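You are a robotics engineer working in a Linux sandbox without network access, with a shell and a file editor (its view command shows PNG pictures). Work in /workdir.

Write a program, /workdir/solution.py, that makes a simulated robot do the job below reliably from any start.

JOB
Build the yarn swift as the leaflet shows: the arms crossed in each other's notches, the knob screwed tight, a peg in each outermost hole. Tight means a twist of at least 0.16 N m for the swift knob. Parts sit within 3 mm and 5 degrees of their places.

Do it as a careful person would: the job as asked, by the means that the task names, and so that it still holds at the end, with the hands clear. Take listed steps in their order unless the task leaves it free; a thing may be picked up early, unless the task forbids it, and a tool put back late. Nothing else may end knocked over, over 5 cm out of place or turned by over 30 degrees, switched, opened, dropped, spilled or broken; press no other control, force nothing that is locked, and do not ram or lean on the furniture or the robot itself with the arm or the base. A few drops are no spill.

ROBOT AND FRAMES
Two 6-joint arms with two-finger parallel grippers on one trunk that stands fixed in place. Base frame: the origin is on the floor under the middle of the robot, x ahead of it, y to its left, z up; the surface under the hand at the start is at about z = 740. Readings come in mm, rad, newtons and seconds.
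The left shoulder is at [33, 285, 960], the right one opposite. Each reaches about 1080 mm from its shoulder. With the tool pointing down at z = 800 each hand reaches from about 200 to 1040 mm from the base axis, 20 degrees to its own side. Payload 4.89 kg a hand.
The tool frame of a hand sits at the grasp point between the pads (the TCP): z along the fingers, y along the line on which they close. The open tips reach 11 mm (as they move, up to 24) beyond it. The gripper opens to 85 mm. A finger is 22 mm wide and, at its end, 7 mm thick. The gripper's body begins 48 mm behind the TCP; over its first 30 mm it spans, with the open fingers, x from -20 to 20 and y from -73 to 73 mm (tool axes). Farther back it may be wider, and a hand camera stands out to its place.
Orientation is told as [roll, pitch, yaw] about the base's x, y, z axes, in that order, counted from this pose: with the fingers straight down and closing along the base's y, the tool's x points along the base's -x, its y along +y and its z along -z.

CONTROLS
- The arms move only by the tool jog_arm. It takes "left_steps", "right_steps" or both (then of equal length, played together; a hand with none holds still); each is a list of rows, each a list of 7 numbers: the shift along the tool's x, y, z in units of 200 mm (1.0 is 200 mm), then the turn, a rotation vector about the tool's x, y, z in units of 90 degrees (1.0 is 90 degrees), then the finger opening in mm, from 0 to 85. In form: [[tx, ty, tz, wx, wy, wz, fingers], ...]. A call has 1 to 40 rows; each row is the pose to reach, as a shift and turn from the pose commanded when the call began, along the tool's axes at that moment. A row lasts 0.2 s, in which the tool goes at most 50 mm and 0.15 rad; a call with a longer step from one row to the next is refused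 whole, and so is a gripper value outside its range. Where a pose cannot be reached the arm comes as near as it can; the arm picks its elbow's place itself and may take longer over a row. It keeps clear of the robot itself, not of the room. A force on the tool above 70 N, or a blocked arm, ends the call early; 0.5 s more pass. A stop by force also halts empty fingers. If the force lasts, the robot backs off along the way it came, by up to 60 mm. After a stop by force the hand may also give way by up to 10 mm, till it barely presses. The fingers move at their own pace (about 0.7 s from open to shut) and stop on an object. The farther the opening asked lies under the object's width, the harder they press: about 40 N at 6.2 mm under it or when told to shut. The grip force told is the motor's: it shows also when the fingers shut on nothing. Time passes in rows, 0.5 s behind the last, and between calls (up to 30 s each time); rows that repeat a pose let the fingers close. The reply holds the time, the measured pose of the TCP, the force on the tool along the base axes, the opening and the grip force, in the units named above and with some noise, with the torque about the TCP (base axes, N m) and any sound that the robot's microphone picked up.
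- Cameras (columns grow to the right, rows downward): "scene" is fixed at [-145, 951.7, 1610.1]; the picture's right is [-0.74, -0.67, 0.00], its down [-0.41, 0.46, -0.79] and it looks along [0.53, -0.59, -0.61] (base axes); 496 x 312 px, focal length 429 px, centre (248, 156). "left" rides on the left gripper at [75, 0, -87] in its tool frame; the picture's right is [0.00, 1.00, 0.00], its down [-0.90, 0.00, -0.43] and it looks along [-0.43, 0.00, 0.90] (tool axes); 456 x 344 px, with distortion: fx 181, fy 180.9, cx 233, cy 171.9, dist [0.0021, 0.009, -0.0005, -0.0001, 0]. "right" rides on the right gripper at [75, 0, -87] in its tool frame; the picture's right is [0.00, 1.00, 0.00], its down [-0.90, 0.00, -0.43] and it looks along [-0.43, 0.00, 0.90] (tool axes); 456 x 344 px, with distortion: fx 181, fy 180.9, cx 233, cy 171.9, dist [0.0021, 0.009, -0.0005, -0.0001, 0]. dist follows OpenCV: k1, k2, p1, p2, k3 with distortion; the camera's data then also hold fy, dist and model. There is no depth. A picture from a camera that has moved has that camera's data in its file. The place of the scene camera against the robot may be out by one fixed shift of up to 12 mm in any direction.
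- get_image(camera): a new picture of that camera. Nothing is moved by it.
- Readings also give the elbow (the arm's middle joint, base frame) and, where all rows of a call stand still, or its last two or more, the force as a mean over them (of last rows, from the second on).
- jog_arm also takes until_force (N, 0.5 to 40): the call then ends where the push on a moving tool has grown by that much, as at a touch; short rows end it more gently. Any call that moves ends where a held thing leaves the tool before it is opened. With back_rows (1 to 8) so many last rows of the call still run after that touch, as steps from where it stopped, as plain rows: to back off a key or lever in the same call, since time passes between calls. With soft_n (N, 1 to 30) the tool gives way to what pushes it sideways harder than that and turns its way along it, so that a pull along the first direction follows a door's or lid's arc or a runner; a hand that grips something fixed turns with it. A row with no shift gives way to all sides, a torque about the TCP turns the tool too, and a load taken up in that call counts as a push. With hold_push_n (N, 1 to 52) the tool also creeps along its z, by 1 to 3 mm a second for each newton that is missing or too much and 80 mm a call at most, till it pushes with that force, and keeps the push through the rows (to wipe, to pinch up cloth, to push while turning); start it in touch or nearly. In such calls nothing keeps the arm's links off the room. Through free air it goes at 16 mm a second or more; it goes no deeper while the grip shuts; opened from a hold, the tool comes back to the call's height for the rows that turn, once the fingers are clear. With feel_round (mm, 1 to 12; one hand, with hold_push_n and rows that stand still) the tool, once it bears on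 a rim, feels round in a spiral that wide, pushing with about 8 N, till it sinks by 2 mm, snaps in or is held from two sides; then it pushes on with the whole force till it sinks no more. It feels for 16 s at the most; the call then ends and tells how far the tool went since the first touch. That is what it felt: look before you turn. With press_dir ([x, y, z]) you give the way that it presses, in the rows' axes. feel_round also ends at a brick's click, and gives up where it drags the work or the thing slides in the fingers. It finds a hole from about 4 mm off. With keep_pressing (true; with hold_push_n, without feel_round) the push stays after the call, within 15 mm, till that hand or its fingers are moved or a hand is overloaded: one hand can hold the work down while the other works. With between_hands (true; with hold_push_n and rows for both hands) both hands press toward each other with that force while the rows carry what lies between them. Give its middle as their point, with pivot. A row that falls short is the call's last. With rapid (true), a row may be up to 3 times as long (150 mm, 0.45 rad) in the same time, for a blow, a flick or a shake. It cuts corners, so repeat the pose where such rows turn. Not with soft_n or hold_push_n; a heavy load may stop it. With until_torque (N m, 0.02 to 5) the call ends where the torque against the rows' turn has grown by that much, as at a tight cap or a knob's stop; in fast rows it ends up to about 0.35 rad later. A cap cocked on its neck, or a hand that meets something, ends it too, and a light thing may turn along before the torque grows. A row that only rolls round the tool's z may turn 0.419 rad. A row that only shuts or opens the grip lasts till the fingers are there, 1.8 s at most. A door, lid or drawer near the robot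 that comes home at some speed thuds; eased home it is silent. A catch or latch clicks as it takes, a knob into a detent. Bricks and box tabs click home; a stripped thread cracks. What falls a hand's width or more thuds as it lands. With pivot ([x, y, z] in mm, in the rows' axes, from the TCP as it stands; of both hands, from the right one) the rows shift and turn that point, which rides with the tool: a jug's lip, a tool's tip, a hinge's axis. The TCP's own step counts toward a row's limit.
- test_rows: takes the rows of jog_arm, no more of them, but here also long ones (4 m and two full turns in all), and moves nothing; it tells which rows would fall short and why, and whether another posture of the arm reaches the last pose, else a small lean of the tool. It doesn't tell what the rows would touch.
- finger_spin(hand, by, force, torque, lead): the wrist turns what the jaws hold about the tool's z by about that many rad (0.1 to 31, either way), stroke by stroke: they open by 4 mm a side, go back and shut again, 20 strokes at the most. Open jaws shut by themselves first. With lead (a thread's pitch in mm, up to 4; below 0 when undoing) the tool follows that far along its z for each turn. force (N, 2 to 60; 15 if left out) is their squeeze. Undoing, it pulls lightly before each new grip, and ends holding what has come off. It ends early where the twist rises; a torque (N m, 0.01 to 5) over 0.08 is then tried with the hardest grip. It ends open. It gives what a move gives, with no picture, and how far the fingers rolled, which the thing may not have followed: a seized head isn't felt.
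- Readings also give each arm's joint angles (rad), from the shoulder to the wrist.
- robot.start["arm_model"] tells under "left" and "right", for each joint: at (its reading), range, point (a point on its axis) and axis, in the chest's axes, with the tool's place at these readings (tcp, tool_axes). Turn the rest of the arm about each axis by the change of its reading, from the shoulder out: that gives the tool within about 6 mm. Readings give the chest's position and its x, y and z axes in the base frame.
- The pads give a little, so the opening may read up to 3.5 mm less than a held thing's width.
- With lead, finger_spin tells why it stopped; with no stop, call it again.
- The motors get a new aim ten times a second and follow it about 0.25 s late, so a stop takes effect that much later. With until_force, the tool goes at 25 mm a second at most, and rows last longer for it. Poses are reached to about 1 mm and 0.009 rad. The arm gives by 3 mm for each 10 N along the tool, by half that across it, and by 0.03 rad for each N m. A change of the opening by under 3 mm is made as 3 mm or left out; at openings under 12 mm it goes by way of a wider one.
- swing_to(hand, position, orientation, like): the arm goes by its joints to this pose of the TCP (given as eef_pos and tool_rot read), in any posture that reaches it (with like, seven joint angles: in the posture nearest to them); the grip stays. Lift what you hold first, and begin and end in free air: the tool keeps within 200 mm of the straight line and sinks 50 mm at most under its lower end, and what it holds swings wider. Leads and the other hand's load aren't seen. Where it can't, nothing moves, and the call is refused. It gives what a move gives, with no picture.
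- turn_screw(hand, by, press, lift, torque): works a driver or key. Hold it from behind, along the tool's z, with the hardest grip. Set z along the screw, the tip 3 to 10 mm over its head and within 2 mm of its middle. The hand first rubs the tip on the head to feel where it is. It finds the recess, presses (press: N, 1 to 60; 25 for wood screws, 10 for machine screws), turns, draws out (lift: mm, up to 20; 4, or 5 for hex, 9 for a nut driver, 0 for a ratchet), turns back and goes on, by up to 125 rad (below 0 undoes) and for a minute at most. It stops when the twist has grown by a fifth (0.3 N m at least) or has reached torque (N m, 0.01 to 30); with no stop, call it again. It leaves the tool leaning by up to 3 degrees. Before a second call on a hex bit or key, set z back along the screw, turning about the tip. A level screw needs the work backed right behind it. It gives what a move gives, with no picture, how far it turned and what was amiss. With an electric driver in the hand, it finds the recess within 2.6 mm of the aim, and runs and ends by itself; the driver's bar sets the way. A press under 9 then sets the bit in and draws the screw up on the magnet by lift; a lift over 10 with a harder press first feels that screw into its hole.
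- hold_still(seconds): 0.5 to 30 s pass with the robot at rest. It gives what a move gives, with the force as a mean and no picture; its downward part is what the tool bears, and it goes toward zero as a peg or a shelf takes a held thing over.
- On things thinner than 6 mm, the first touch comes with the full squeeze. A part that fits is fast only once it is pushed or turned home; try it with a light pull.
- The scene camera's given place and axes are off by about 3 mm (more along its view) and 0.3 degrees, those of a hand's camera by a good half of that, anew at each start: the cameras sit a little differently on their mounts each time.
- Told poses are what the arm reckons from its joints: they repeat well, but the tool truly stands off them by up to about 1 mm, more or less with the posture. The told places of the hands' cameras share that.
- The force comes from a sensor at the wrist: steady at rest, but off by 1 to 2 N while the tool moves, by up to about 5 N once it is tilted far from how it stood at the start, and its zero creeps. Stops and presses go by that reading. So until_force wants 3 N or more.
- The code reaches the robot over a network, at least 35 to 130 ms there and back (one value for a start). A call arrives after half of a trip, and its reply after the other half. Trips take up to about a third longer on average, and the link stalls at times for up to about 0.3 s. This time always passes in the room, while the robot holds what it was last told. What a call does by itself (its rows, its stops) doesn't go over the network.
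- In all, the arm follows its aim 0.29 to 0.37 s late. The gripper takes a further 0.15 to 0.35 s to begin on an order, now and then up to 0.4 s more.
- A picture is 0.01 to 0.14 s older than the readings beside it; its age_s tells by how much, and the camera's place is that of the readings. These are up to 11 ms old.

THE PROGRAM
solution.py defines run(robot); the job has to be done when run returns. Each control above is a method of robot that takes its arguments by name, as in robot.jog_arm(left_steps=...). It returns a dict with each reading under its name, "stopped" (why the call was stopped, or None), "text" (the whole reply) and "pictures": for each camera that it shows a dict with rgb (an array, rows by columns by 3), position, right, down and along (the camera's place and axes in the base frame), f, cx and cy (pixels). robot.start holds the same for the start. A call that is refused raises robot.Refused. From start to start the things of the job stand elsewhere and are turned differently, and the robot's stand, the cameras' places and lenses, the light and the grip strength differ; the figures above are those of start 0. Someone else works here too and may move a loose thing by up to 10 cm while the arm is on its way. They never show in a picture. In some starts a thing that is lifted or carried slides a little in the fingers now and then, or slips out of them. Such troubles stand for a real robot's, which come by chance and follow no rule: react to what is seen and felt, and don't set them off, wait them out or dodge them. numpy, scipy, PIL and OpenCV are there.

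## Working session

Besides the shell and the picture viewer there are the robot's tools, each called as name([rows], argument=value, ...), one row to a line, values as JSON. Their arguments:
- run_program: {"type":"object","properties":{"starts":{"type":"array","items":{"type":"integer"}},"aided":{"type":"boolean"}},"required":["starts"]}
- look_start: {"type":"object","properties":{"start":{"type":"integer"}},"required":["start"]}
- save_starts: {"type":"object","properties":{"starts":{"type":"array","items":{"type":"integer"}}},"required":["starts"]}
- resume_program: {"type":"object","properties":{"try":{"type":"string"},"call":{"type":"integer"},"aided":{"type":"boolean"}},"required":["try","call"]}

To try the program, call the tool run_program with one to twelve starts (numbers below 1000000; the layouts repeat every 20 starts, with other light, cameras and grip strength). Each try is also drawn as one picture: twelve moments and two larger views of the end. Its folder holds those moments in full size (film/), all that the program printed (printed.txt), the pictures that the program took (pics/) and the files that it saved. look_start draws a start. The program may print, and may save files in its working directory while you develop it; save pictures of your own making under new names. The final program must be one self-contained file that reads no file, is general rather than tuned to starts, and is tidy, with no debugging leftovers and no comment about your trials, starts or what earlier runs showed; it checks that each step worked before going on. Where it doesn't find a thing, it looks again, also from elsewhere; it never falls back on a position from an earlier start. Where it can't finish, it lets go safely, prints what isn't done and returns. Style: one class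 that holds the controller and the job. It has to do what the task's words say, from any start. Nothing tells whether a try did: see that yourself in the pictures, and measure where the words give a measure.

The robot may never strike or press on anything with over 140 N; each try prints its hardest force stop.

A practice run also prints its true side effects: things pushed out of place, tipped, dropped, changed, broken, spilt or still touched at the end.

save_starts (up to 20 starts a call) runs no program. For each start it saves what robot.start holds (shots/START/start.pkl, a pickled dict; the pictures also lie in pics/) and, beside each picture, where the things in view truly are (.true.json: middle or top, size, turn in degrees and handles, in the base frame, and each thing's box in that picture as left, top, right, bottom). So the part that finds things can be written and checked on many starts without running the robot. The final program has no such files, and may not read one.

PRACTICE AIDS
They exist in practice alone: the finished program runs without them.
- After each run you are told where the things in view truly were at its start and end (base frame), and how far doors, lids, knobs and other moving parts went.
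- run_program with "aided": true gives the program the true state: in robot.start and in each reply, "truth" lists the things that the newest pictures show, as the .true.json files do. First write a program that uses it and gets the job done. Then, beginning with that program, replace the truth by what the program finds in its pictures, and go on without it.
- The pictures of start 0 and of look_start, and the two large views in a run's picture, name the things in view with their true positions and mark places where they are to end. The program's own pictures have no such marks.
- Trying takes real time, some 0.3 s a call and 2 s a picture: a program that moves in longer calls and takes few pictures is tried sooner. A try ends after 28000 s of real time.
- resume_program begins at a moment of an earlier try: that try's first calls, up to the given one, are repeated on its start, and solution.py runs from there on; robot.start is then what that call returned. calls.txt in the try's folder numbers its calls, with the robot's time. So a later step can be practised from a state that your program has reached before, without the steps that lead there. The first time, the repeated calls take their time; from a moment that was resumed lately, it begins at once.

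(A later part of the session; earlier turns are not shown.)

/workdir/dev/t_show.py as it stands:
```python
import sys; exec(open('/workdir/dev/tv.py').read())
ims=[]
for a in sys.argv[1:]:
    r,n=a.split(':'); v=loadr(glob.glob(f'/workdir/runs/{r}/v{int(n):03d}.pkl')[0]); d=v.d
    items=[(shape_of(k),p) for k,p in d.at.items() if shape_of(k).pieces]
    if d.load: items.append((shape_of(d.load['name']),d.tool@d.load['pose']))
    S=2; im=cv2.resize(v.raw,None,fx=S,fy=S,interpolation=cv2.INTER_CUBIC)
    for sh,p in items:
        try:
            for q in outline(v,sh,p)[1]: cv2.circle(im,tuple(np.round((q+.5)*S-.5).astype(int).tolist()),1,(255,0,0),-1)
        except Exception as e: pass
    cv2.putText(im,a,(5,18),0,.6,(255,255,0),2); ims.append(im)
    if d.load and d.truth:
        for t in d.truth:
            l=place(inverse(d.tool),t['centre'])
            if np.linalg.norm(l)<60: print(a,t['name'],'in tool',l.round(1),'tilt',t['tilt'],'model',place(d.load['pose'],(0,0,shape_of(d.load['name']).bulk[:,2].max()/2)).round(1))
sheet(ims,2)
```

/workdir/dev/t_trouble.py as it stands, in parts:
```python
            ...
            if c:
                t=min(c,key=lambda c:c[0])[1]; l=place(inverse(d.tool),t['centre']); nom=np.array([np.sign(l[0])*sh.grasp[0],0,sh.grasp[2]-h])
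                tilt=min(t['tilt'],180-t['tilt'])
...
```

```bash
cd /workdir && sed -i 's/np.sign(l\[0\])\*sh.grasp\[0\],0,sh.grasp\[2\]-h/np.sign(l[0])*sh.hold[0],0,sh.hold[2]+sh.depth-h/' dev/t_trouble.py && python3 dev/t_trouble.py 014 | grep -v "stand_foot/locate" | cut -c1-100 | head -60; python3 dev/t_show.py 014_start15:49 014_start15:48 014_start12:33 014_start15:67; grep -A12 "^v32lc127" runs/014_start12/log.txt | cut -c1-100
```

```text
014_start11
   006 swift foot moved [ 83. -19.   0.] stand_foot/calibrate/locate
014_start12
   021 bush slid [3.  0.1 0.7] tilt 0 tool 0
   032 lower slid [-0.4  0.6 -0.5] tilt 2 tool 0
   045 lower slid [ 0.3 -0.2  0.4] tilt 3 tool 0
   049 swift arm1 moved [ -2. -11.   0.] add/search/circle
   077 peg 1 slid [-1.7 -1.  -0.1] tilt 1 tool 1
   078 peg 1 slid [-2.  -0.5 -0.4] tilt 1 tool 1
   079 peg 1 slid [-1.8 -0.9 -0.2] tilt 1 tool 1
   080 peg 1 slid [-2.  -0.9 -0.2] tilt 1 tool 1
014_start13
   016 bearing bush moved [68.  6.  0.] add/pick/locate
   024 bush slid [ 1.4 -0.3  0.3] tilt 3 tool 3
   032 swift arm1 moved [ 4. -1.  0.] add/search/circle
   039 upper slid [ 0.5 -0.1  0.3] tilt 2 tool 1
014_start15
   039 peg 0 slid [0.8 1.7 0.8] tilt 0 tool 0
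   040 peg 0 slid [0.7 1.6 0.7] tilt 0 tool 0
   066 peg 2 slid [-0.3 -1.6  0.7] tilt 0 tool 0
014_start3
   044 peg 0 slid [-0.2 -1.7 -1.1] tilt 0 tool 0
   053 peg 2 slid [ 1.5 -1.6  0.3] tilt 0 tool 0
014_start9
   025 lower slid [-1.7 -0.6 -0.5] tilt 0 tool 0
   033 washer slid [-2.  -0.9  0.3] tilt 0 tool 0
   043 peg 0 slid [-1.5 -2.1 -0.3] tilt 0 tool 0
   044 peg 0 slid [-1.4 -1.6 -0.6] tilt 0 tool 0
   048 peg 1 slid [-1.2 -2.3 -0.3] tilt 0 tool 0
   049 peg 1 slid [-1.5 -1.7  0. ] tilt 0 tool 0
   050 peg 1 slid [-1.5 -2.5  0.2] tilt 0 tool 0
   054 peg 2 slid [-1.3 -2.  -0.1] tilt 0 tool 0
014_start15:49 yarn peg in tool [-0.6  1.2 23.5] tilt 0 model [ 0.2  0.  23. ]
014_start12:33 swift arm in tool [-0.5  0.5 16.1] tilt 1 model [-0.1  0.4 16.8]
014_start15:67 yarn peg in tool [ 0.  -1.3 23.6] tilt 0 model [-0.   0.  22.8]
v32lc127 lower in hand [ 0.1  0.4 -0.4] 0.91 [ 0.  -0.1 -0.3] [-0.5  2.3] 0.97
foot seen [554.1 -90.1] 1.0
correction [ 1.2  0.1 -0.3]
short 21.9 [-1.4, 0.3, -1.3] True
v33lc133 lower in hand [-0.  -0.2 -0.4] 0.9 [-0.1 -0.5 -0.3] [-0.5  1. ] 0.93
foot seen [553.9 -90.2] 1.0
correction [-0.3  0.2 -0.6]
short 22.1 [-1.0, 2.6, -1.9] True
v34lc139 lower in hand [-0. -0. -0.] 0.91 [-0.1 -0.3  0. ] [-0.5  1. ] 0.92
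foot seen [553.9 -90.3] 1.0
correction [ 0. -0. -0.]
short 22.7 [-1.4, 1.0, 0.5] True
v35lc145 lower in hand [ 0. -0. -0.] 0.92 [ 0.  -0.2 -0. ] [-0.2  0.8] 0.94
```

View /workdir/dev/a.png

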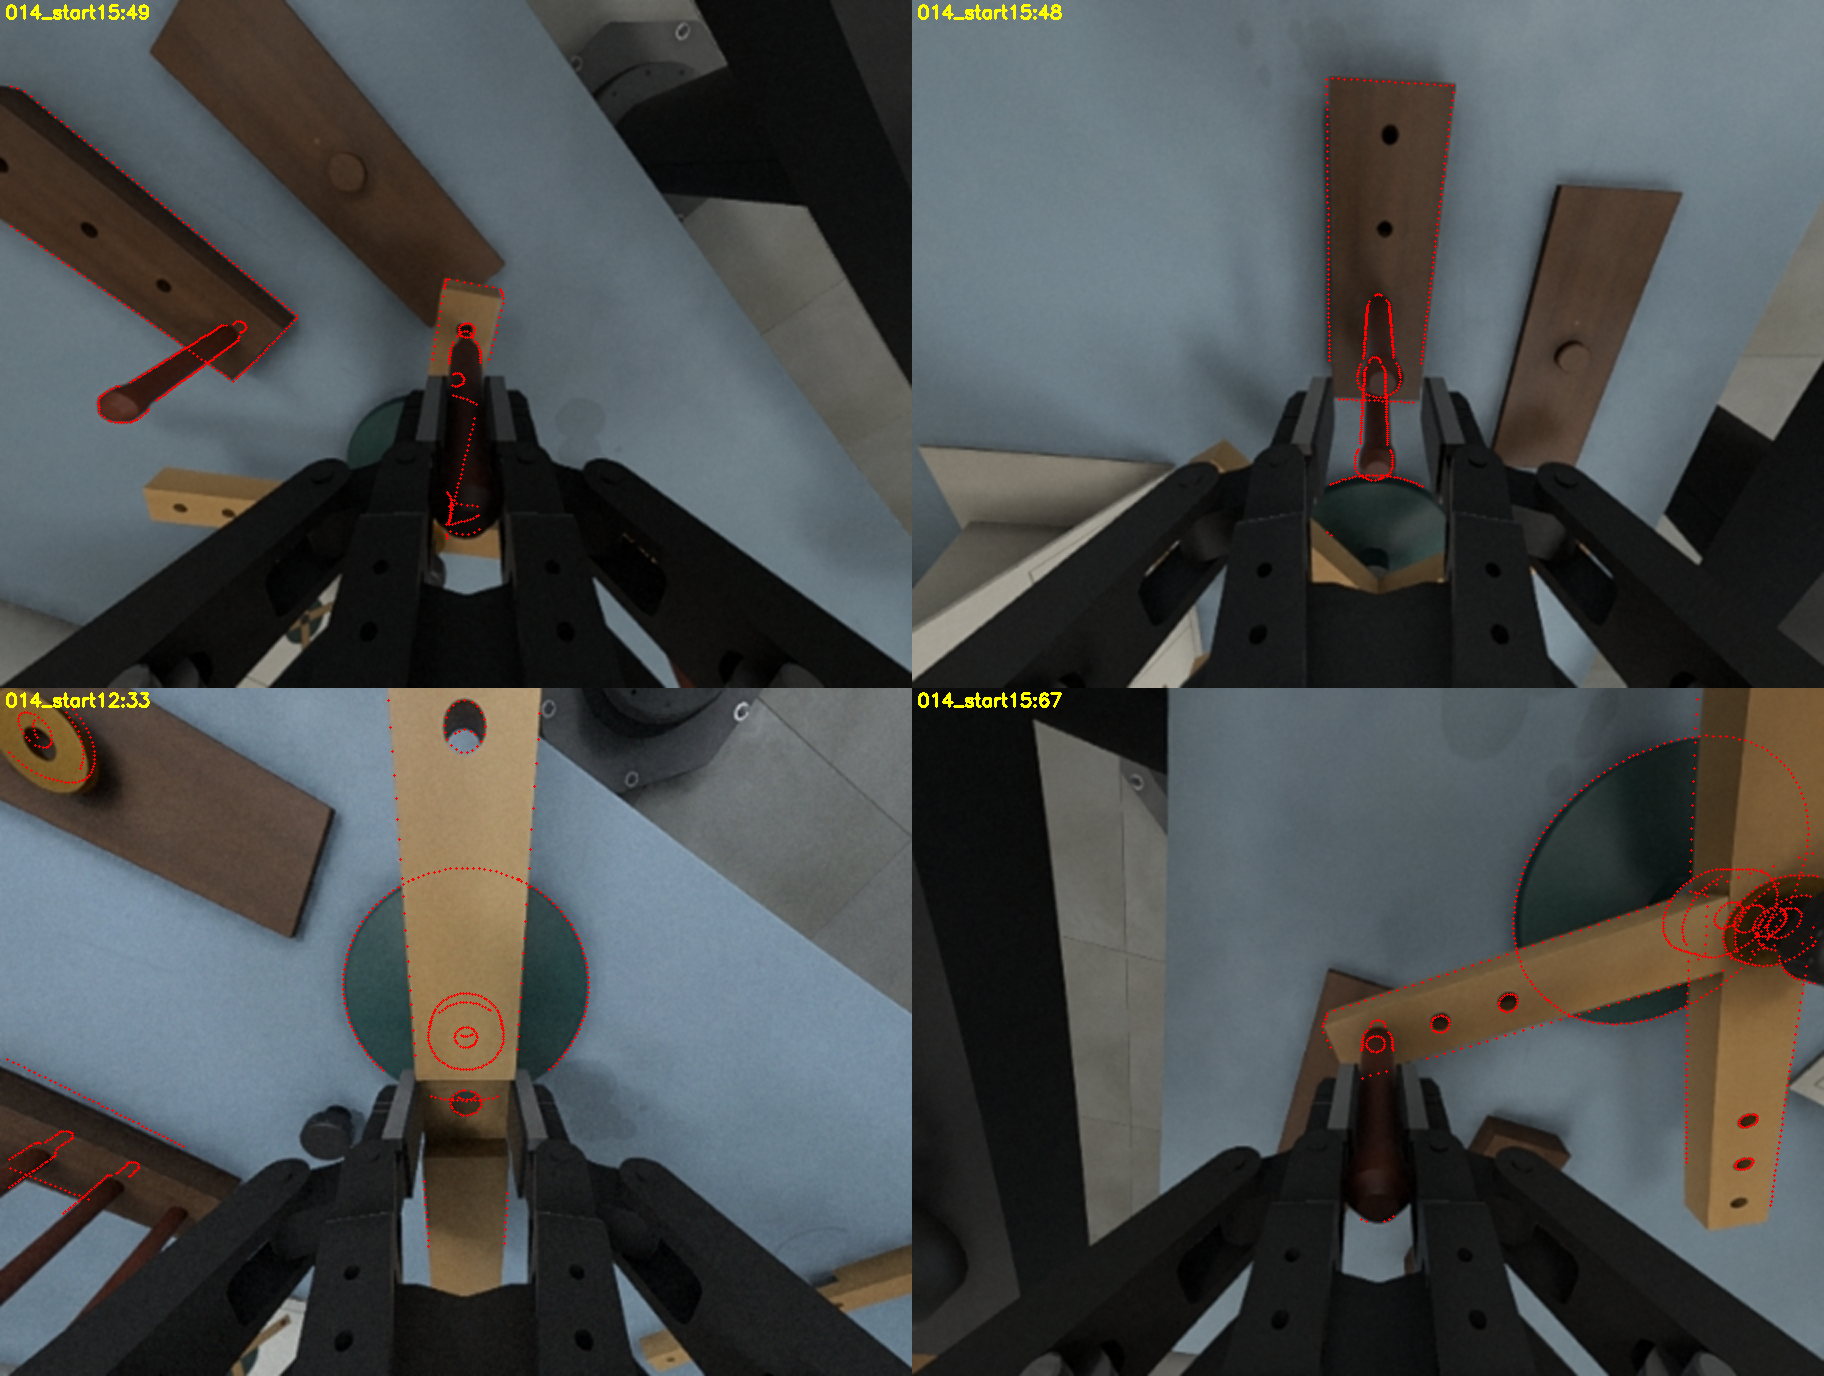

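```bash
cd /workdir && wc -l src/*.py dev/hook.py && cat mk.sh && cat src/a_head.py
```

```text
  302 src/a_head.py
  112 src/b_shapes.py
  780 src/c_job.py
   57 dev/hook.py
 1251 total
#!/bin/sh
cd /workdir; cat src/a_head.py src/b_shapes.py src/c_job.py > solution.py
[ "$1" = dev ] && cat dev/hook.py >> solution.py
python3 -m py_compile solution.py && wc -l solution.py
"""Builds the yarn swift: foot, bush, two crossed arms, washer, knob and four pegs.

Lengths are mm, angles rad. A pose is a 4 x 4 matrix in the base frame; a thing's own
origin is the middle of its underside.
"""
from types import SimpleNamespace as Record

import cv2
import numpy as np
from scipy.spatial import ConvexHull, cKDTree
from scipy.spatial.transform import Rotation

TABLE = 740.0
UP = np.array([0.0, 0.0, 1.0])
DOWN = np.diag([-1.0, 1.0, -1.0, 1.0])

# Lightness, redness and greenness against the table top, each as (low, high).
COLOURS = {
    "table": ((-0.4, 0.4), (-0.1, 0.08), (-0.03, 0.03)),
    "green": ((-1.6, -0.35), (-0.45, 0.05), (0.08, 0.4)),
    "white": ((0.1, 1.2), (0.12, 0.4), (-0.05, 0.03)),
    "grey": ((-1.0, 1.2), (0.14, 0.4), (-0.05, 0.03)),
    "beech": ((-0.6, 0.6), (0.55, 1.2), (0.015, 0.14)),
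    "brass": ((-1.5, 0.7), (0.95, 2.0), (0.14, 0.5)),
    "black": ((-2.2, -0.45), (0.11, 0.35), (-0.07, 0.01)),
    "red": ((-2.0, -0.3), (0.55, 1.5), (-0.4, -0.1)),
    "brown": ((-1.6, -0.25), (0.45, 1.2), (-0.1, 0.0)),
    "paper": ((-0.35, 0.6), (0.17, 0.45), (-0.05, 0.03)),
}
COLOUR_SLACK = np.array([0.15, 0.07, 0.03], np.float32)


# ---------------------------------------------------------------- geometry

def pose_of(position=(0, 0, 0), turn=(0, 0, 0)):
    pose = np.eye(4)
    pose[:3, :3], pose[:3, 3] = Rotation.from_rotvec(turn).as_matrix(), position
    return pose


def level(x, y, z, yaw=0.0):
    return pose_of((x, y, z), (0, 0, yaw))


def place(pose, points):
    return np.asarray(points, float) @ pose[:3, :3].T + pose[:3, 3]


def inverse(pose):
    return np.linalg.inv(pose)


def turn_of(pose):
    return Rotation.from_matrix(pose[:3, :3]).as_rotvec()


def yaw_of(pose):
    return np.arctan2(-pose[0, 1], pose[1, 1])


def tilt_of(pose):
    return np.arccos(np.clip(pose[2, 2], -1, 1))


def wrapped(angle, period=2 * np.pi):
    return (angle + period / 2) % period - period / 2


def ring(radius, z=0.0, x=0.0, count=48):
    angle = np.arange(count) * 2 * np.pi / count
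    return np.c_[x + radius * np.cos(angle), radius * np.sin(angle), np.full(count, z)]


def lathe(*profile):
    """A convex round piece from its (radius, height) corners."""
    return np.vstack([ring(radius, z) for radius, z in profile])


def lattice(xs, ys, zs):
    return np.stack(np.meshgrid(xs, ys, zs, indexing="ij"), -1).reshape(-1, 3).astype(float)


def fingertip(opening):
    """How far the finger tips reach beyond the TCP."""
    return np.sqrt(57.15 ** 2 - (opening / 2 - 6) ** 2) - 32.15


def gripper_boxes(opening):
    """Boxes that hold the gripper, as ranges along the tool's x, y and z."""
    half, tip = opening / 2, fingertip(opening)
    boxes = [(-20, 20, -73, 73, -78, -48), (-38, 38, -66, 66, -150, -66),
             (38, 100, -25, 25, -125, -70), (-65, 65, -65, 65, -400, -150)]
    for side in (-1, 1):
        for x, out, near, far in ((11, 8, 0, 10), (11, 15, 10, 36), (20, 33, 36, 70)):
            boxes.append((-x, x, *sorted((side * half, side * (half + out))), tip - far, tip - near))
    return np.array(boxes, float).reshape(-1, 3, 2)


# ---------------------------------------------------------------- pictures

def project(view, points):
    q = (np.asarray(points, float) - view.camera[:3, 3]) @ view.camera[:3, :3]
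    depth = np.maximum(q[..., 2], 1.0)
    x, y = np.clip(q[..., 0] / depth, -2.5, 2.5), np.clip(q[..., 1] / depth, -2.5, 2.5)
    k1, k2, p1, p2, k3 = view.dist
    r2 = x * x + y * y
    radial = 1 + r2 * (k1 + r2 * (k2 + r2 * k3))
    u = x * radial + 2 * p1 * x * y + p2 * (r2 + 2 * x * x)
    v = y * radial + p1 * (r2 + 2 * y * y) + 2 * p2 * x * y
    return np.stack([u, v], -1) * view.focal + view.centre


def sample(image, pixels):
    flat = np.asarray(pixels, np.float32).reshape(len(pixels), -1, 2)
    values = cv2.remap(image, flat[..., 0], flat[..., 1], cv2.INTER_LINEAR)
    return values.reshape(pixels.shape[:-1] + image.shape[2:])


def masked(view, pieces, pose):
    """The view without what lies behind these convex pieces."""
    clear = view.clear.copy()
    for piece in pieces:
        hull = cv2.convexHull(np.round(project(view, place(pose, piece))).astype(np.int32))
        cv2.fillConvexPoly(clear, hull, 0.0)
        cv2.polylines(clear, [hull], True, 0.0, 2)
    return Record(**{**vars(view), "clear": clear})


def camera_pose(picture):
    pose = np.eye(4)
    left, _, right = np.linalg.svd(np.array([picture["right"], picture["down"], picture["along"]]).T)
    pose[:3, :3], pose[:3, 3] = left @ right, picture["position"]
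    return pose


def make_view(picture, tool, mount, opening):
    """A picture with its camera, the gripper masked, and colours told against the table's."""
    rgb = picture["rgb"].astype(np.float32)
    view = Record(rgb=cv2.GaussianBlur(rgb, (0, 0), 0.6), tool=tool, camera=tool @ mount,
                  focal=np.array([picture["f"], picture.get("fy", picture["f"])]),
                  centre=np.array([picture["cx"], picture["cy"]]),
                  dist=np.array(picture.get("dist", np.zeros(5))),
                  clear=np.zeros(rgb.shape[:2], np.float32))
    view.clear[2:-2, 2:-2] = 1
    boxes = [lattice(*box) for box in gripper_boxes(opening)]
    links = [np.vstack([knuckle, lattice((-20, 20), [side * 73], [-55])]) for side, knuckle in ((-1, boxes[6]), (1, boxes[9]))]
    view = masked(view, [boxes[0], *boxes[4:], *links], tool)
    red, green, blue = cv2.split(np.log(cv2.GaussianBlur(rgb, (0, 0), 0.8) + 4))
    colour = np.dstack([(red + green + blue) / 3, red - blue, green - (red + blue) / 2])
    seen = colour[::2, ::2][view.clear[::2, ::2] > 0]
    seen = seen[seen[:, 0] > np.percentile(seen[:, 0], 35)]
    view.colour = colour - np.median(seen[seen[:, 1] < np.percentile(seen[:, 1], 35)], axis=0)
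    return view


def likeness(colour, name):
    low, high = np.array(COLOURS[name], np.float32).T
    excess = np.maximum(low - colour, colour - high).clip(0) / COLOUR_SLACK
    return np.exp(-(excess ** 2).sum(-1))


def chart(views, colour, z, xs, ys):
    """A map of a colour at one height, fused from the views, and where it was seen."""
    points = lattice(xs, ys, [z]).reshape(len(xs), len(ys), 3)
    total, weight = np.zeros((2, len(xs), len(ys)), np.float32)
    for view in views:
        pixels = project(view, points)
        nearness = (300 / np.linalg.norm(points - view.camera[:3, 3], axis=-1)) ** 4
        share = sample(view.clear, pixels) * nearness
        total += share * sample(likeness(view.colour, colour), pixels)
        weight += share
    return total / np.maximum(weight, 1e-6), (weight > 1e-3).astype(np.float32)


def match(views, pattern, yaws, middle, span, z, cell=2.0):
    """Scores each place and yaw round a middle for a pattern of coloured spots.

    A pattern lists (colour, weight, spots), the spots of one entry lying at one height.
    """
    pad = int(max(np.linalg.norm(spots[:, :2], axis=1).max() for _, _, spots in pattern) / cell) + 2
    counts = (np.ones(2) * span / cell).astype(int)
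    xs, ys = (at + cell * np.arange(-n - pad, n + pad + 1) for at, n in zip(middle, counts))
    charts = {key: chart(views, key[0], z + key[1], xs, ys)
              for key in {(colour, spots[0, 2]) for colour, _, spots in pattern}}
    scores = np.zeros((len(yaws), 2 * counts[0] + 1, 2 * counts[1] + 1), np.float32)
    for score, yaw in zip(scores, yaws):
        for colour, weight, spots in pattern:
            kernel = np.zeros((2 * pad + 1, 2 * pad + 1), np.float32)
            cells = np.round(place(level(0, 0, 0, yaw), spots)[:, :2] / cell).astype(int) + pad
            np.add.at(kernel, tuple(cells.T), 1 / len(spots))
            found, seen = (cv2.matchTemplate(layer, kernel, cv2.TM_CCORR) for layer in charts[colour, spots[0, 2]])
            score += weight * found / np.maximum(seen, 0.6)
    best = scores.argmax(0)
    return Record(score=scores.max(0), yaw=np.asarray(yaws)[best], places=lattice(xs[pad:-pad], ys[pad:-pad], [z]))


def outline(view, shape, pose):
    """Points on a thing's silhouette, rims and holes (own frame), their pixels and outward directions."""
    eye = view.camera[:3, 3]

    def flat(points):
        ray = place(pose, points) - eye
        return (200 * ray[:, :2] / np.maximum(-ray[:, 2:], 5)).astype(np.float32)

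    def around(points):
        return points[cv2.convexHull(flat(points), returnPoints=False)[:, 0]]

    def walk(loop, spacing):
        closed = np.vstack([loop, loop[:1]])
        run = np.r_[0, np.cumsum(np.linalg.norm(np.diff(closed, axis=0), axis=1))]
        marks = np.arange(0.5, run[-1] - 0.5, spacing)[:, None] + (0, 0.3)
        return np.stack([np.interp(marks, run, axis) for axis in closed.T], -1)

    def depth(steps, loop):
        hull = flat(loop)
        return np.array([cv2.pointPolygonTest(hull, spot, True) for spot in flat(steps[:, 0]).tolist()])

    bodies, found = [around(piece) for piece in shape.pieces], []
    for body in bodies:
        steps = walk(body, shape.spacing)
        found.append(steps[np.all([depth(steps, other) < (9 if other is body else -1) for other in bodies], axis=0)])
    for rim in shape.rims:
        steps = walk(around(rim), shape.spacing)
        found.append(steps[depth(steps, bodies[0]) > 3])
    for ends in shape.holes:
        far, near = sorted(ends, key=lambda end: place(pose, end[0])[2])
        steps = walk(around(far)[::-1], 1.2)
        found += [walk(around(near)[::-1], 1.2), steps[depth(steps, around(near)) > 2]]
    points, ahead = np.vstack(found).transpose(1, 0, 2)
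    pixels = project(view, place(pose, points))
    along = project(view, place(pose, ahead)) - pixels
    normals = np.c_[-along[:, 1], along[:, 0]] / np.maximum(np.linalg.norm(along, axis=1, keepdims=True), 1e-9)
    usable = np.minimum(sample(view.clear, pixels + 2 * normals), sample(view.clear, pixels - 2 * normals)) > 0.99
    return points[usable], pixels[usable], normals[usable]


def find_edges(view, shape, pose, reach):
    """Looks across the expected outline, up to `reach` pixels, for the thing's true edge."""
    points, pixels, normals = outline(view, shape, pose)
    if not len(points):
        return Record(view=view, points=points, pixels=pixels, normals=normals, weight=np.zeros(0))
    steps = np.arange(-reach - 2, reach + 2.1, 0.5)
    line = pixels[:, None] + steps[None, :, None] * normals[:, None]
    aside = np.c_[-normals[:, 1], normals[:, 0]][:, None]
    rgb, colour = (sum(sample(image, line + k * aside) for k in (-0.8, 0, 0.8)) / 3 for image in (view.rgb, view.colour))
    own = np.max([likeness(colour, name) for name in shape.colours], axis=0)
    contrast = np.linalg.norm((colour[:, 6:-2] - colour[:, 2:-6]) * (1, 1.5, 2), axis=-1)
    merit = contrast * (0.25 + own[:, :-8]) * (1.4 - own[:, 8:]) * sample(view.clear, line)[:, 4:-4]
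    merit *= 1 - 0.3 * (steps[4:-4] / reach) ** 2
    rows, at = np.arange(len(points)), merit.argmax(1) + 4
    change = rgb[rows, at + 3] - rgb[rows, at - 3]
    slope = np.einsum("nsc,nc->ns", np.gradient(rgb, axis=1), change).clip(0) ** 3
    slope *= np.abs(np.arange(len(steps)) - at[:, None]) <= 4
    offset = (slope * steps).sum(1) / np.maximum(slope.sum(1), 1e-9)
    return Record(view=view, points=points, pixels=pixels + offset[:, None] * normals, normals=normals,
                  weight=np.clip(merit.max(1) / 0.15, 0, 1))


def misses(edges, pose):
    """How far, in pixels, the edges that were found lie outside the outline at this pose."""
    return ((edges.pixels - project(edges.view, place(pose, edges.points))) * edges.normals).sum(1)


def solve(residuals, weight, spread, guess, tolerance):
    """Robust least squares; `spread` says how far from zero each unknown is likely to be."""
    for _ in range(6):
        now = residuals(guess)
        slopes = np.stack([(residuals(guess + 1e-3 * step) - now) * 1e3 for step in np.diag(spread)], -1)
        trust = weight / (1 + (now / tolerance) ** 2) ** 2
        normal = slopes.T @ (trust[:, None] * slopes) + np.eye(len(spread))
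        guess = guess - spread * np.linalg.solve(normal, slopes.T @ (trust * now) + guess / spread)
    return guess


def fit(views, shape, pose, spread, reach=5, frame=None):
    """Moves a thing's outline onto its edges in pictures.

    `spread` holds the likely shifts and turns along the axes of `frame`, which also is their
    pivot. Gives the pose and its quality, the share of the visible outline that lies on edges.
    """
    frame = level(*place(pose, shape.middle)) if frame is None else frame
    spread = np.maximum(np.r_[spread, 0.3], 1e-6)
    local = inverse(frame) @ pose

    def moved(change):
        return frame @ pose_of(change[:3], change[3:6]) @ local

    def residuals(change):
        return np.concatenate([misses(edge, moved(change)) for edge in edges]) - change[6]

    change = np.zeros(7)
    for span, tolerance in ((reach, reach / 2), (2, 1.2), (1.5, 0.7)):
        edges = [find_edges(view, shape, moved(change), span) for view in views]
        weight = np.concatenate([edge.weight for edge in edges])
        if len(weight) < 12:
            return Record(pose=pose, quality=0.0)
        change = solve(residuals, weight, spread, change, tolerance)
    return Record(pose=moved(change), quality=float(np.mean(weight * (np.abs(residuals(change)) < 0.7))))


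def best_fit(views, shape, poses, *options):
    return max((fit(views, shape, pose, *options) for pose in poses), key=lambda found: found.quality)
```

```bash
cd /workdir && cat src/b_shapes.py && cat dev/hook.py
```

```text
# ---------------------------------------------------------------- the things

def round_pattern(colour, radius, z, inner=0.0):
    spots = np.vstack([ring(r, z, count=24) for r in np.linspace(inner + 3, radius - 3, 4)])
    return [(colour, 1.0, spots), (colour, -1.0, np.vstack([ring(radius + 7, z), ring(radius + 11, z)]))]


def bar_pattern(colour, length, width, z):
    xs, ys = np.arange(4 - length / 2, length / 2, 8), np.arange(4 - width / 2, width / 2, 5)
    return [(colour, 1.0, lattice(xs, ys, [z])),
            (colour, -0.5, lattice(xs, [-width / 2 - 9, width / 2 + 9], [z])),
            (colour, -0.5, lattice(np.outer((-1, 1), length / 2 + np.array([6, 10, 14])).ravel(), ys, [z]))]


def block_pattern(sockets):
    pattern = [(colour, weight / 2, spots) for colour, weight, spots in bar_pattern("brown", 180, 60, 20)]
    for z in (50, 75, 100):
        pattern += [("red", 0.25, lattice(sockets, [-2, 0, 2], [z])),
                    ("red", -0.25, lattice(np.add.outer(sockets, (-22.5, 22.5)).ravel(), [-2, 0, 2], [z]))]
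    return pattern


def leaflet_pattern():
    across = np.arange(-200, 201, 10)
    pattern = [("paper", 0.3, lattice([6], across, [12])), ("paper", -0.3, lattice([-12], across, [0]))]
    for z in (25, 60, 100):
        pattern += [("paper", 0.25, lattice([z / 2], np.r_[across[:4], across[::4], across[-4:]], [z])),
                    ("paper", -0.15, lattice([z / 2], [-230, -220, 220, 230], [z]))]
    return pattern


def slab(length, width, *heights):
    return lattice(np.linspace(-length / 2, length / 2, length // 10 + 1),
                   np.linspace(-width / 2, width / 2, width // 10 + 1), heights)


def thing(colours=(), pieces=(), rims=(), holes=(), spacing=2.5, pattern=None, yaws=(0.0,), bulk=None,
          tilts=(0.0,), quality=0.7, **grasp):
    """What is known of one kind of thing.

    Its look: colours, convex pieces, rims and holes, a pattern to search for at these yaws, and
    the least quality of a true fit. The room it takes (bulk) and the tilts at which it can rest.
    How it is held: its width, the point that the pads hold, and how far that is beyond the TCP.
    """
    bulk = np.vstack(pieces) if bulk is None else bulk
    return Record(colours=colours, pieces=pieces, rims=rims, holes=holes, spacing=spacing, pattern=pattern, yaws=yaws,
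                  bulk=bulk, middle=(bulk.min(0) + bulk.max(0)) / 2, tilts=tilts, quality=quality, **grasp)


def bore(radius, low, high, x=0.0):
    return ring(radius, low, x, 24), ring(radius, high, x, 24)


def arm(web, offset):
    ends = [lattice(xs, (-15, 15), (0, 18)) for xs in ((-180, -15.5), (15.5, 180))]
    holes = [bore(5.3, *web)] + [bore(4.1, 0, 18, x) for x in (-160, -130, -100, 100, 130, 160)]
    return thing(["beech"], ends + [lattice((-20, 20), (-15, 15), web)], holes=holes, spacing=4,
                 pattern=bar_pattern("beech", 360, 30, 14), yaws=np.radians(np.arange(0, 180, 2)),
                 bulk=slab(360, 30, 0, 18), quality=0.84, width=30, hold=(offset, 0, 9), depth=17.5)


SOCKETS = np.array([-67.5, -22.5, 22.5, 67.5])
LEAFLET = lattice([0], np.arange(-210, 211, 15), np.arange(0, 271, 15))
LEAFLET[:, 0] = LEAFLET[:, 2] / 2
SHAPES = {
    "foot": thing(["green"], [lathe((72, 1.5), (72, 9.2), (70.8, 10.9))], spacing=3,
                  pattern=round_pattern("green", 72, 8, inner=30),
                  bulk=lathe((72, 0), (72, 8), (57, 12), (43, 17), (28, 21), (14, 25), (14, 45), (5, 57), (5, 69), (5, 81), (3, 93)),
                  width=28, hold=(0, 0, 35), depth=15),
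    "bush": thing(["grey"], [lathe((17.85, 0), (17.85, 12))], [ring(17.85, 12)], [bore(5.3, 0, 12)], 1.5,
                  round_pattern("white", 18, 12, inner=6), tilts=(0, np.pi / 2), quality=0.6,
                  width=36, hold=(0, 0, 6), depth=19.5),
    "washer": thing(["brass"], [lathe((15.9, 0), (15.9, 5))], [ring(15.9, 5)], [bore(5.3, 0, 5)], 1.5,
                    round_pattern("brass", 16, 5, inner=6), quality=0.55, width=32, hold=(0, 0, 2.5), depth=21),
    "knob": thing(["black"], [lathe((9.5, 0), (9.5, 16)), lathe((16.8, 16), (16.8, 25.5), (16.2, 27), (14.8, 28))],
                  spacing=1.5, pattern=round_pattern("black", 17, 24), tilts=(0, 1.14, np.pi / 2, np.pi),
                  width=34, hold=(0, 0, 21.5), depth=13.5),
    "peg": thing(["red"], [lathe((2.5, 0), (3.7, 1.5), (3.7, 17)), lathe((6.7, 16), (6.7, 91)),
                           lathe((6.7, 90), (8.5, 95), (8.5, 100), (5, 104))],
                 spacing=1.5, pattern=bar_pattern("red", 100, 14, 7), yaws=np.radians(np.arange(0, 180, 5)),
                 bulk=np.vstack([ring(7, z, count=8) for z in range(0, 105, 8)]), tilts=(1.55,), quality=0.6,
                 width=14, hold=(0, 0, 60), depth=15),
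    "lower": arm((0, 9), 0),
    "upper": arm((9, 18), 32),
    "block": thing(["brown"], [lattice((-90, 90), (-30, 30), (0, 23))], spacing=3, pattern=block_pattern(SOCKETS),
                   yaws=np.radians(np.arange(0, 180, 3)), bulk=slab(180, 60, 0, 23)),
    "board": thing(pattern=bar_pattern("brown", 210, 70, 8), yaws=np.radians(np.arange(0, 180, 5)), bulk=slab(210, 70, 8)),
    "leaflet": thing(pattern=leaflet_pattern(), yaws=np.radians(np.arange(-30, 31, 2)), bulk=LEAFLET),
}


def shape_of(name):
    return SHAPES[name.split()[0]]


def notch_depth(view, pose):
    """How plainly a notch shows on top of an arm: the steps in lightness at both of its edges."""
    steps = []
    for edge in (-15.5, 15.5):
        spots = lattice(edge + np.arange(-7, 7.1), (-11, -9, 9, 11), [18])
        profile = sample(view.colour, project(view, place(pose, spots)))[:, 0].reshape(-1, 4).mean(1)
        steps.append(np.abs(profile[3:] - profile[:-3]).max())
    return np.mean(steps)


def resting(shape, where, tilt):
    """The pose of a thing that lies tilted with its middle over a level pose."""
    tilted = pose_of(turn=(0, tilt, 0))
    x, y, _ = place(tilted, shape.middle)
    return where @ pose_of((-x, -y, -place(tilted, shape.bulk)[:, 2].min())) @ tilted


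# ======== dev hooks
import pickle as _pk, traceback as _tb
_DROP = globals().get('_DROP', None)
class _Dev(SwiftBuilder):
    n = 0
    def look(self, hand):
        r = self.robot.get_image(camera=hand); picture = r["pictures"][hand]
        tool = camera_pose(picture) @ inverse(self.told_mount[hand])
        _Dev.n += 1
        pic = dict(picture); pic['rgb'] = cv2.imencode('.png', picture['rgb'])[1]
        who = '/'.join(f.name for f in _tb.extract_stack()[:-1] if f.name in dir(SwiftBuilder) and f.name not in ('build', 'do'))
        _pk.dump(dict(pic=pic, tool=tool, mount=self.mount[hand], told=self.told_mount[hand], hand=hand, opening=self.reading[hand + '_opening'], truth=r.get('truth'),
                      at=dict(self.at), load=self.load[hand] and dict(vars(self.load[hand])), done=list(self.done), who=who, t=self.reading['t'], aim=self.aim[hand],
                      astray=set(self.astray), table=self.table, holes=self.holes, direction=self.direction), open(f'v{_Dev.n:03d}.pkl', 'wb'))
        print(f'v{_Dev.n}{hand[0]}c{self.robot.calls}', end=' ')
        return make_view(picture, tool, self.mount[hand], self.reading[hand + "_opening"])
    def do(self, step):
        _pk.dump({k: v for k, v in vars(self).items() if k not in ('robot', 'reading')}, open(f's{self.robot.calls:03d}_{step.replace(" ", "")}.pkl', 'wb'))
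        print('--', step, 't', self.reading['t'], 'call', self.robot.calls)
        if step == 'tightening' and self.robot.plan.get('skip'):
            holes = [(carrier, side) for carrier in ARMS for side in (-1, 1)]
            self.holes = dict(zip(PEGS, holes)); self.done.append(step); return
        super().do(step)
class _Rob:
    def __init__(self, r):
        self._r = r; self.calls = 0; self.start = r.start; self.Refused = r.Refused
        self.rng = np.random.default_rng(int(abs(r.start['pictures']['left']['rgb'][::7, ::7].astype(int).sum())))
        self.plan = _DROP(self.rng) if _DROP else {}
    def __getattr__(self, k):
        f = getattr(self._r, k)
        def g(**kw):
            self.calls += 1
            for h in HANDS:
                load = self.b.load[h]
                if k == 'jog_arm' and load and self.plan.get(load.name) and h + '_steps' in kw and len(kw[h + '_steps']) > 5 and 'until_force' not in kw:
                    rows = kw[h + '_steps']; at = max(2, int(self.plan.pop(load.name) * len(rows)))
                    kw[h + '_steps'] = [r[:6] + [shape_of(load.name).width + 8 if i >= at else r[6]] for i, r in enumerate(rows[:at + 4])]
                    print('  DROP', load.name, at, len(rows))
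                    out = f(**kw); out['stopped'] = 'left the tool'; return out
            out = f(**kw)
            if k != 'test_rows' and (out.get('stopped') and 'until_force' not in kw or 'heard' in out['text'] or 'short' in out['text']):
                print('  !!', self.calls, k, 't', out.get('t'), [l[:150] for l in out['text'].split('\n') if not l.startswith(('left_', 'right_', 't:', 'chest', 'left joints', 'right joints', 'truth', 'strokes', 'fingers'))])
            return out
        return g
def run(robot):
    import io, contextlib
    with open('log.txt', 'w', buffering=1) as f, contextlib.redirect_stdout(f):
        r = _Rob(robot); r.b = b = _Dev(r)
        if globals().get('_STATE'):
            vars(b).update(_pk.loads(_STATE)); b.aim = {h: b.measured(h) for h in HANDS}
        try: b.build()
        except Exception: _tb.print_exc(file=f)
        print('END t', b.reading['t'], len(b.done))
    L = open('log.txt').readlines()
    print(' | '.join(l[l.index('SETBACK') + 8:].strip() for l in L if 'SETBACK' in l)[:500], ''.join(l for l in L[-2:] if 'END' in l or 'Error' in l or 'Stopped' in l)[-250:])
```

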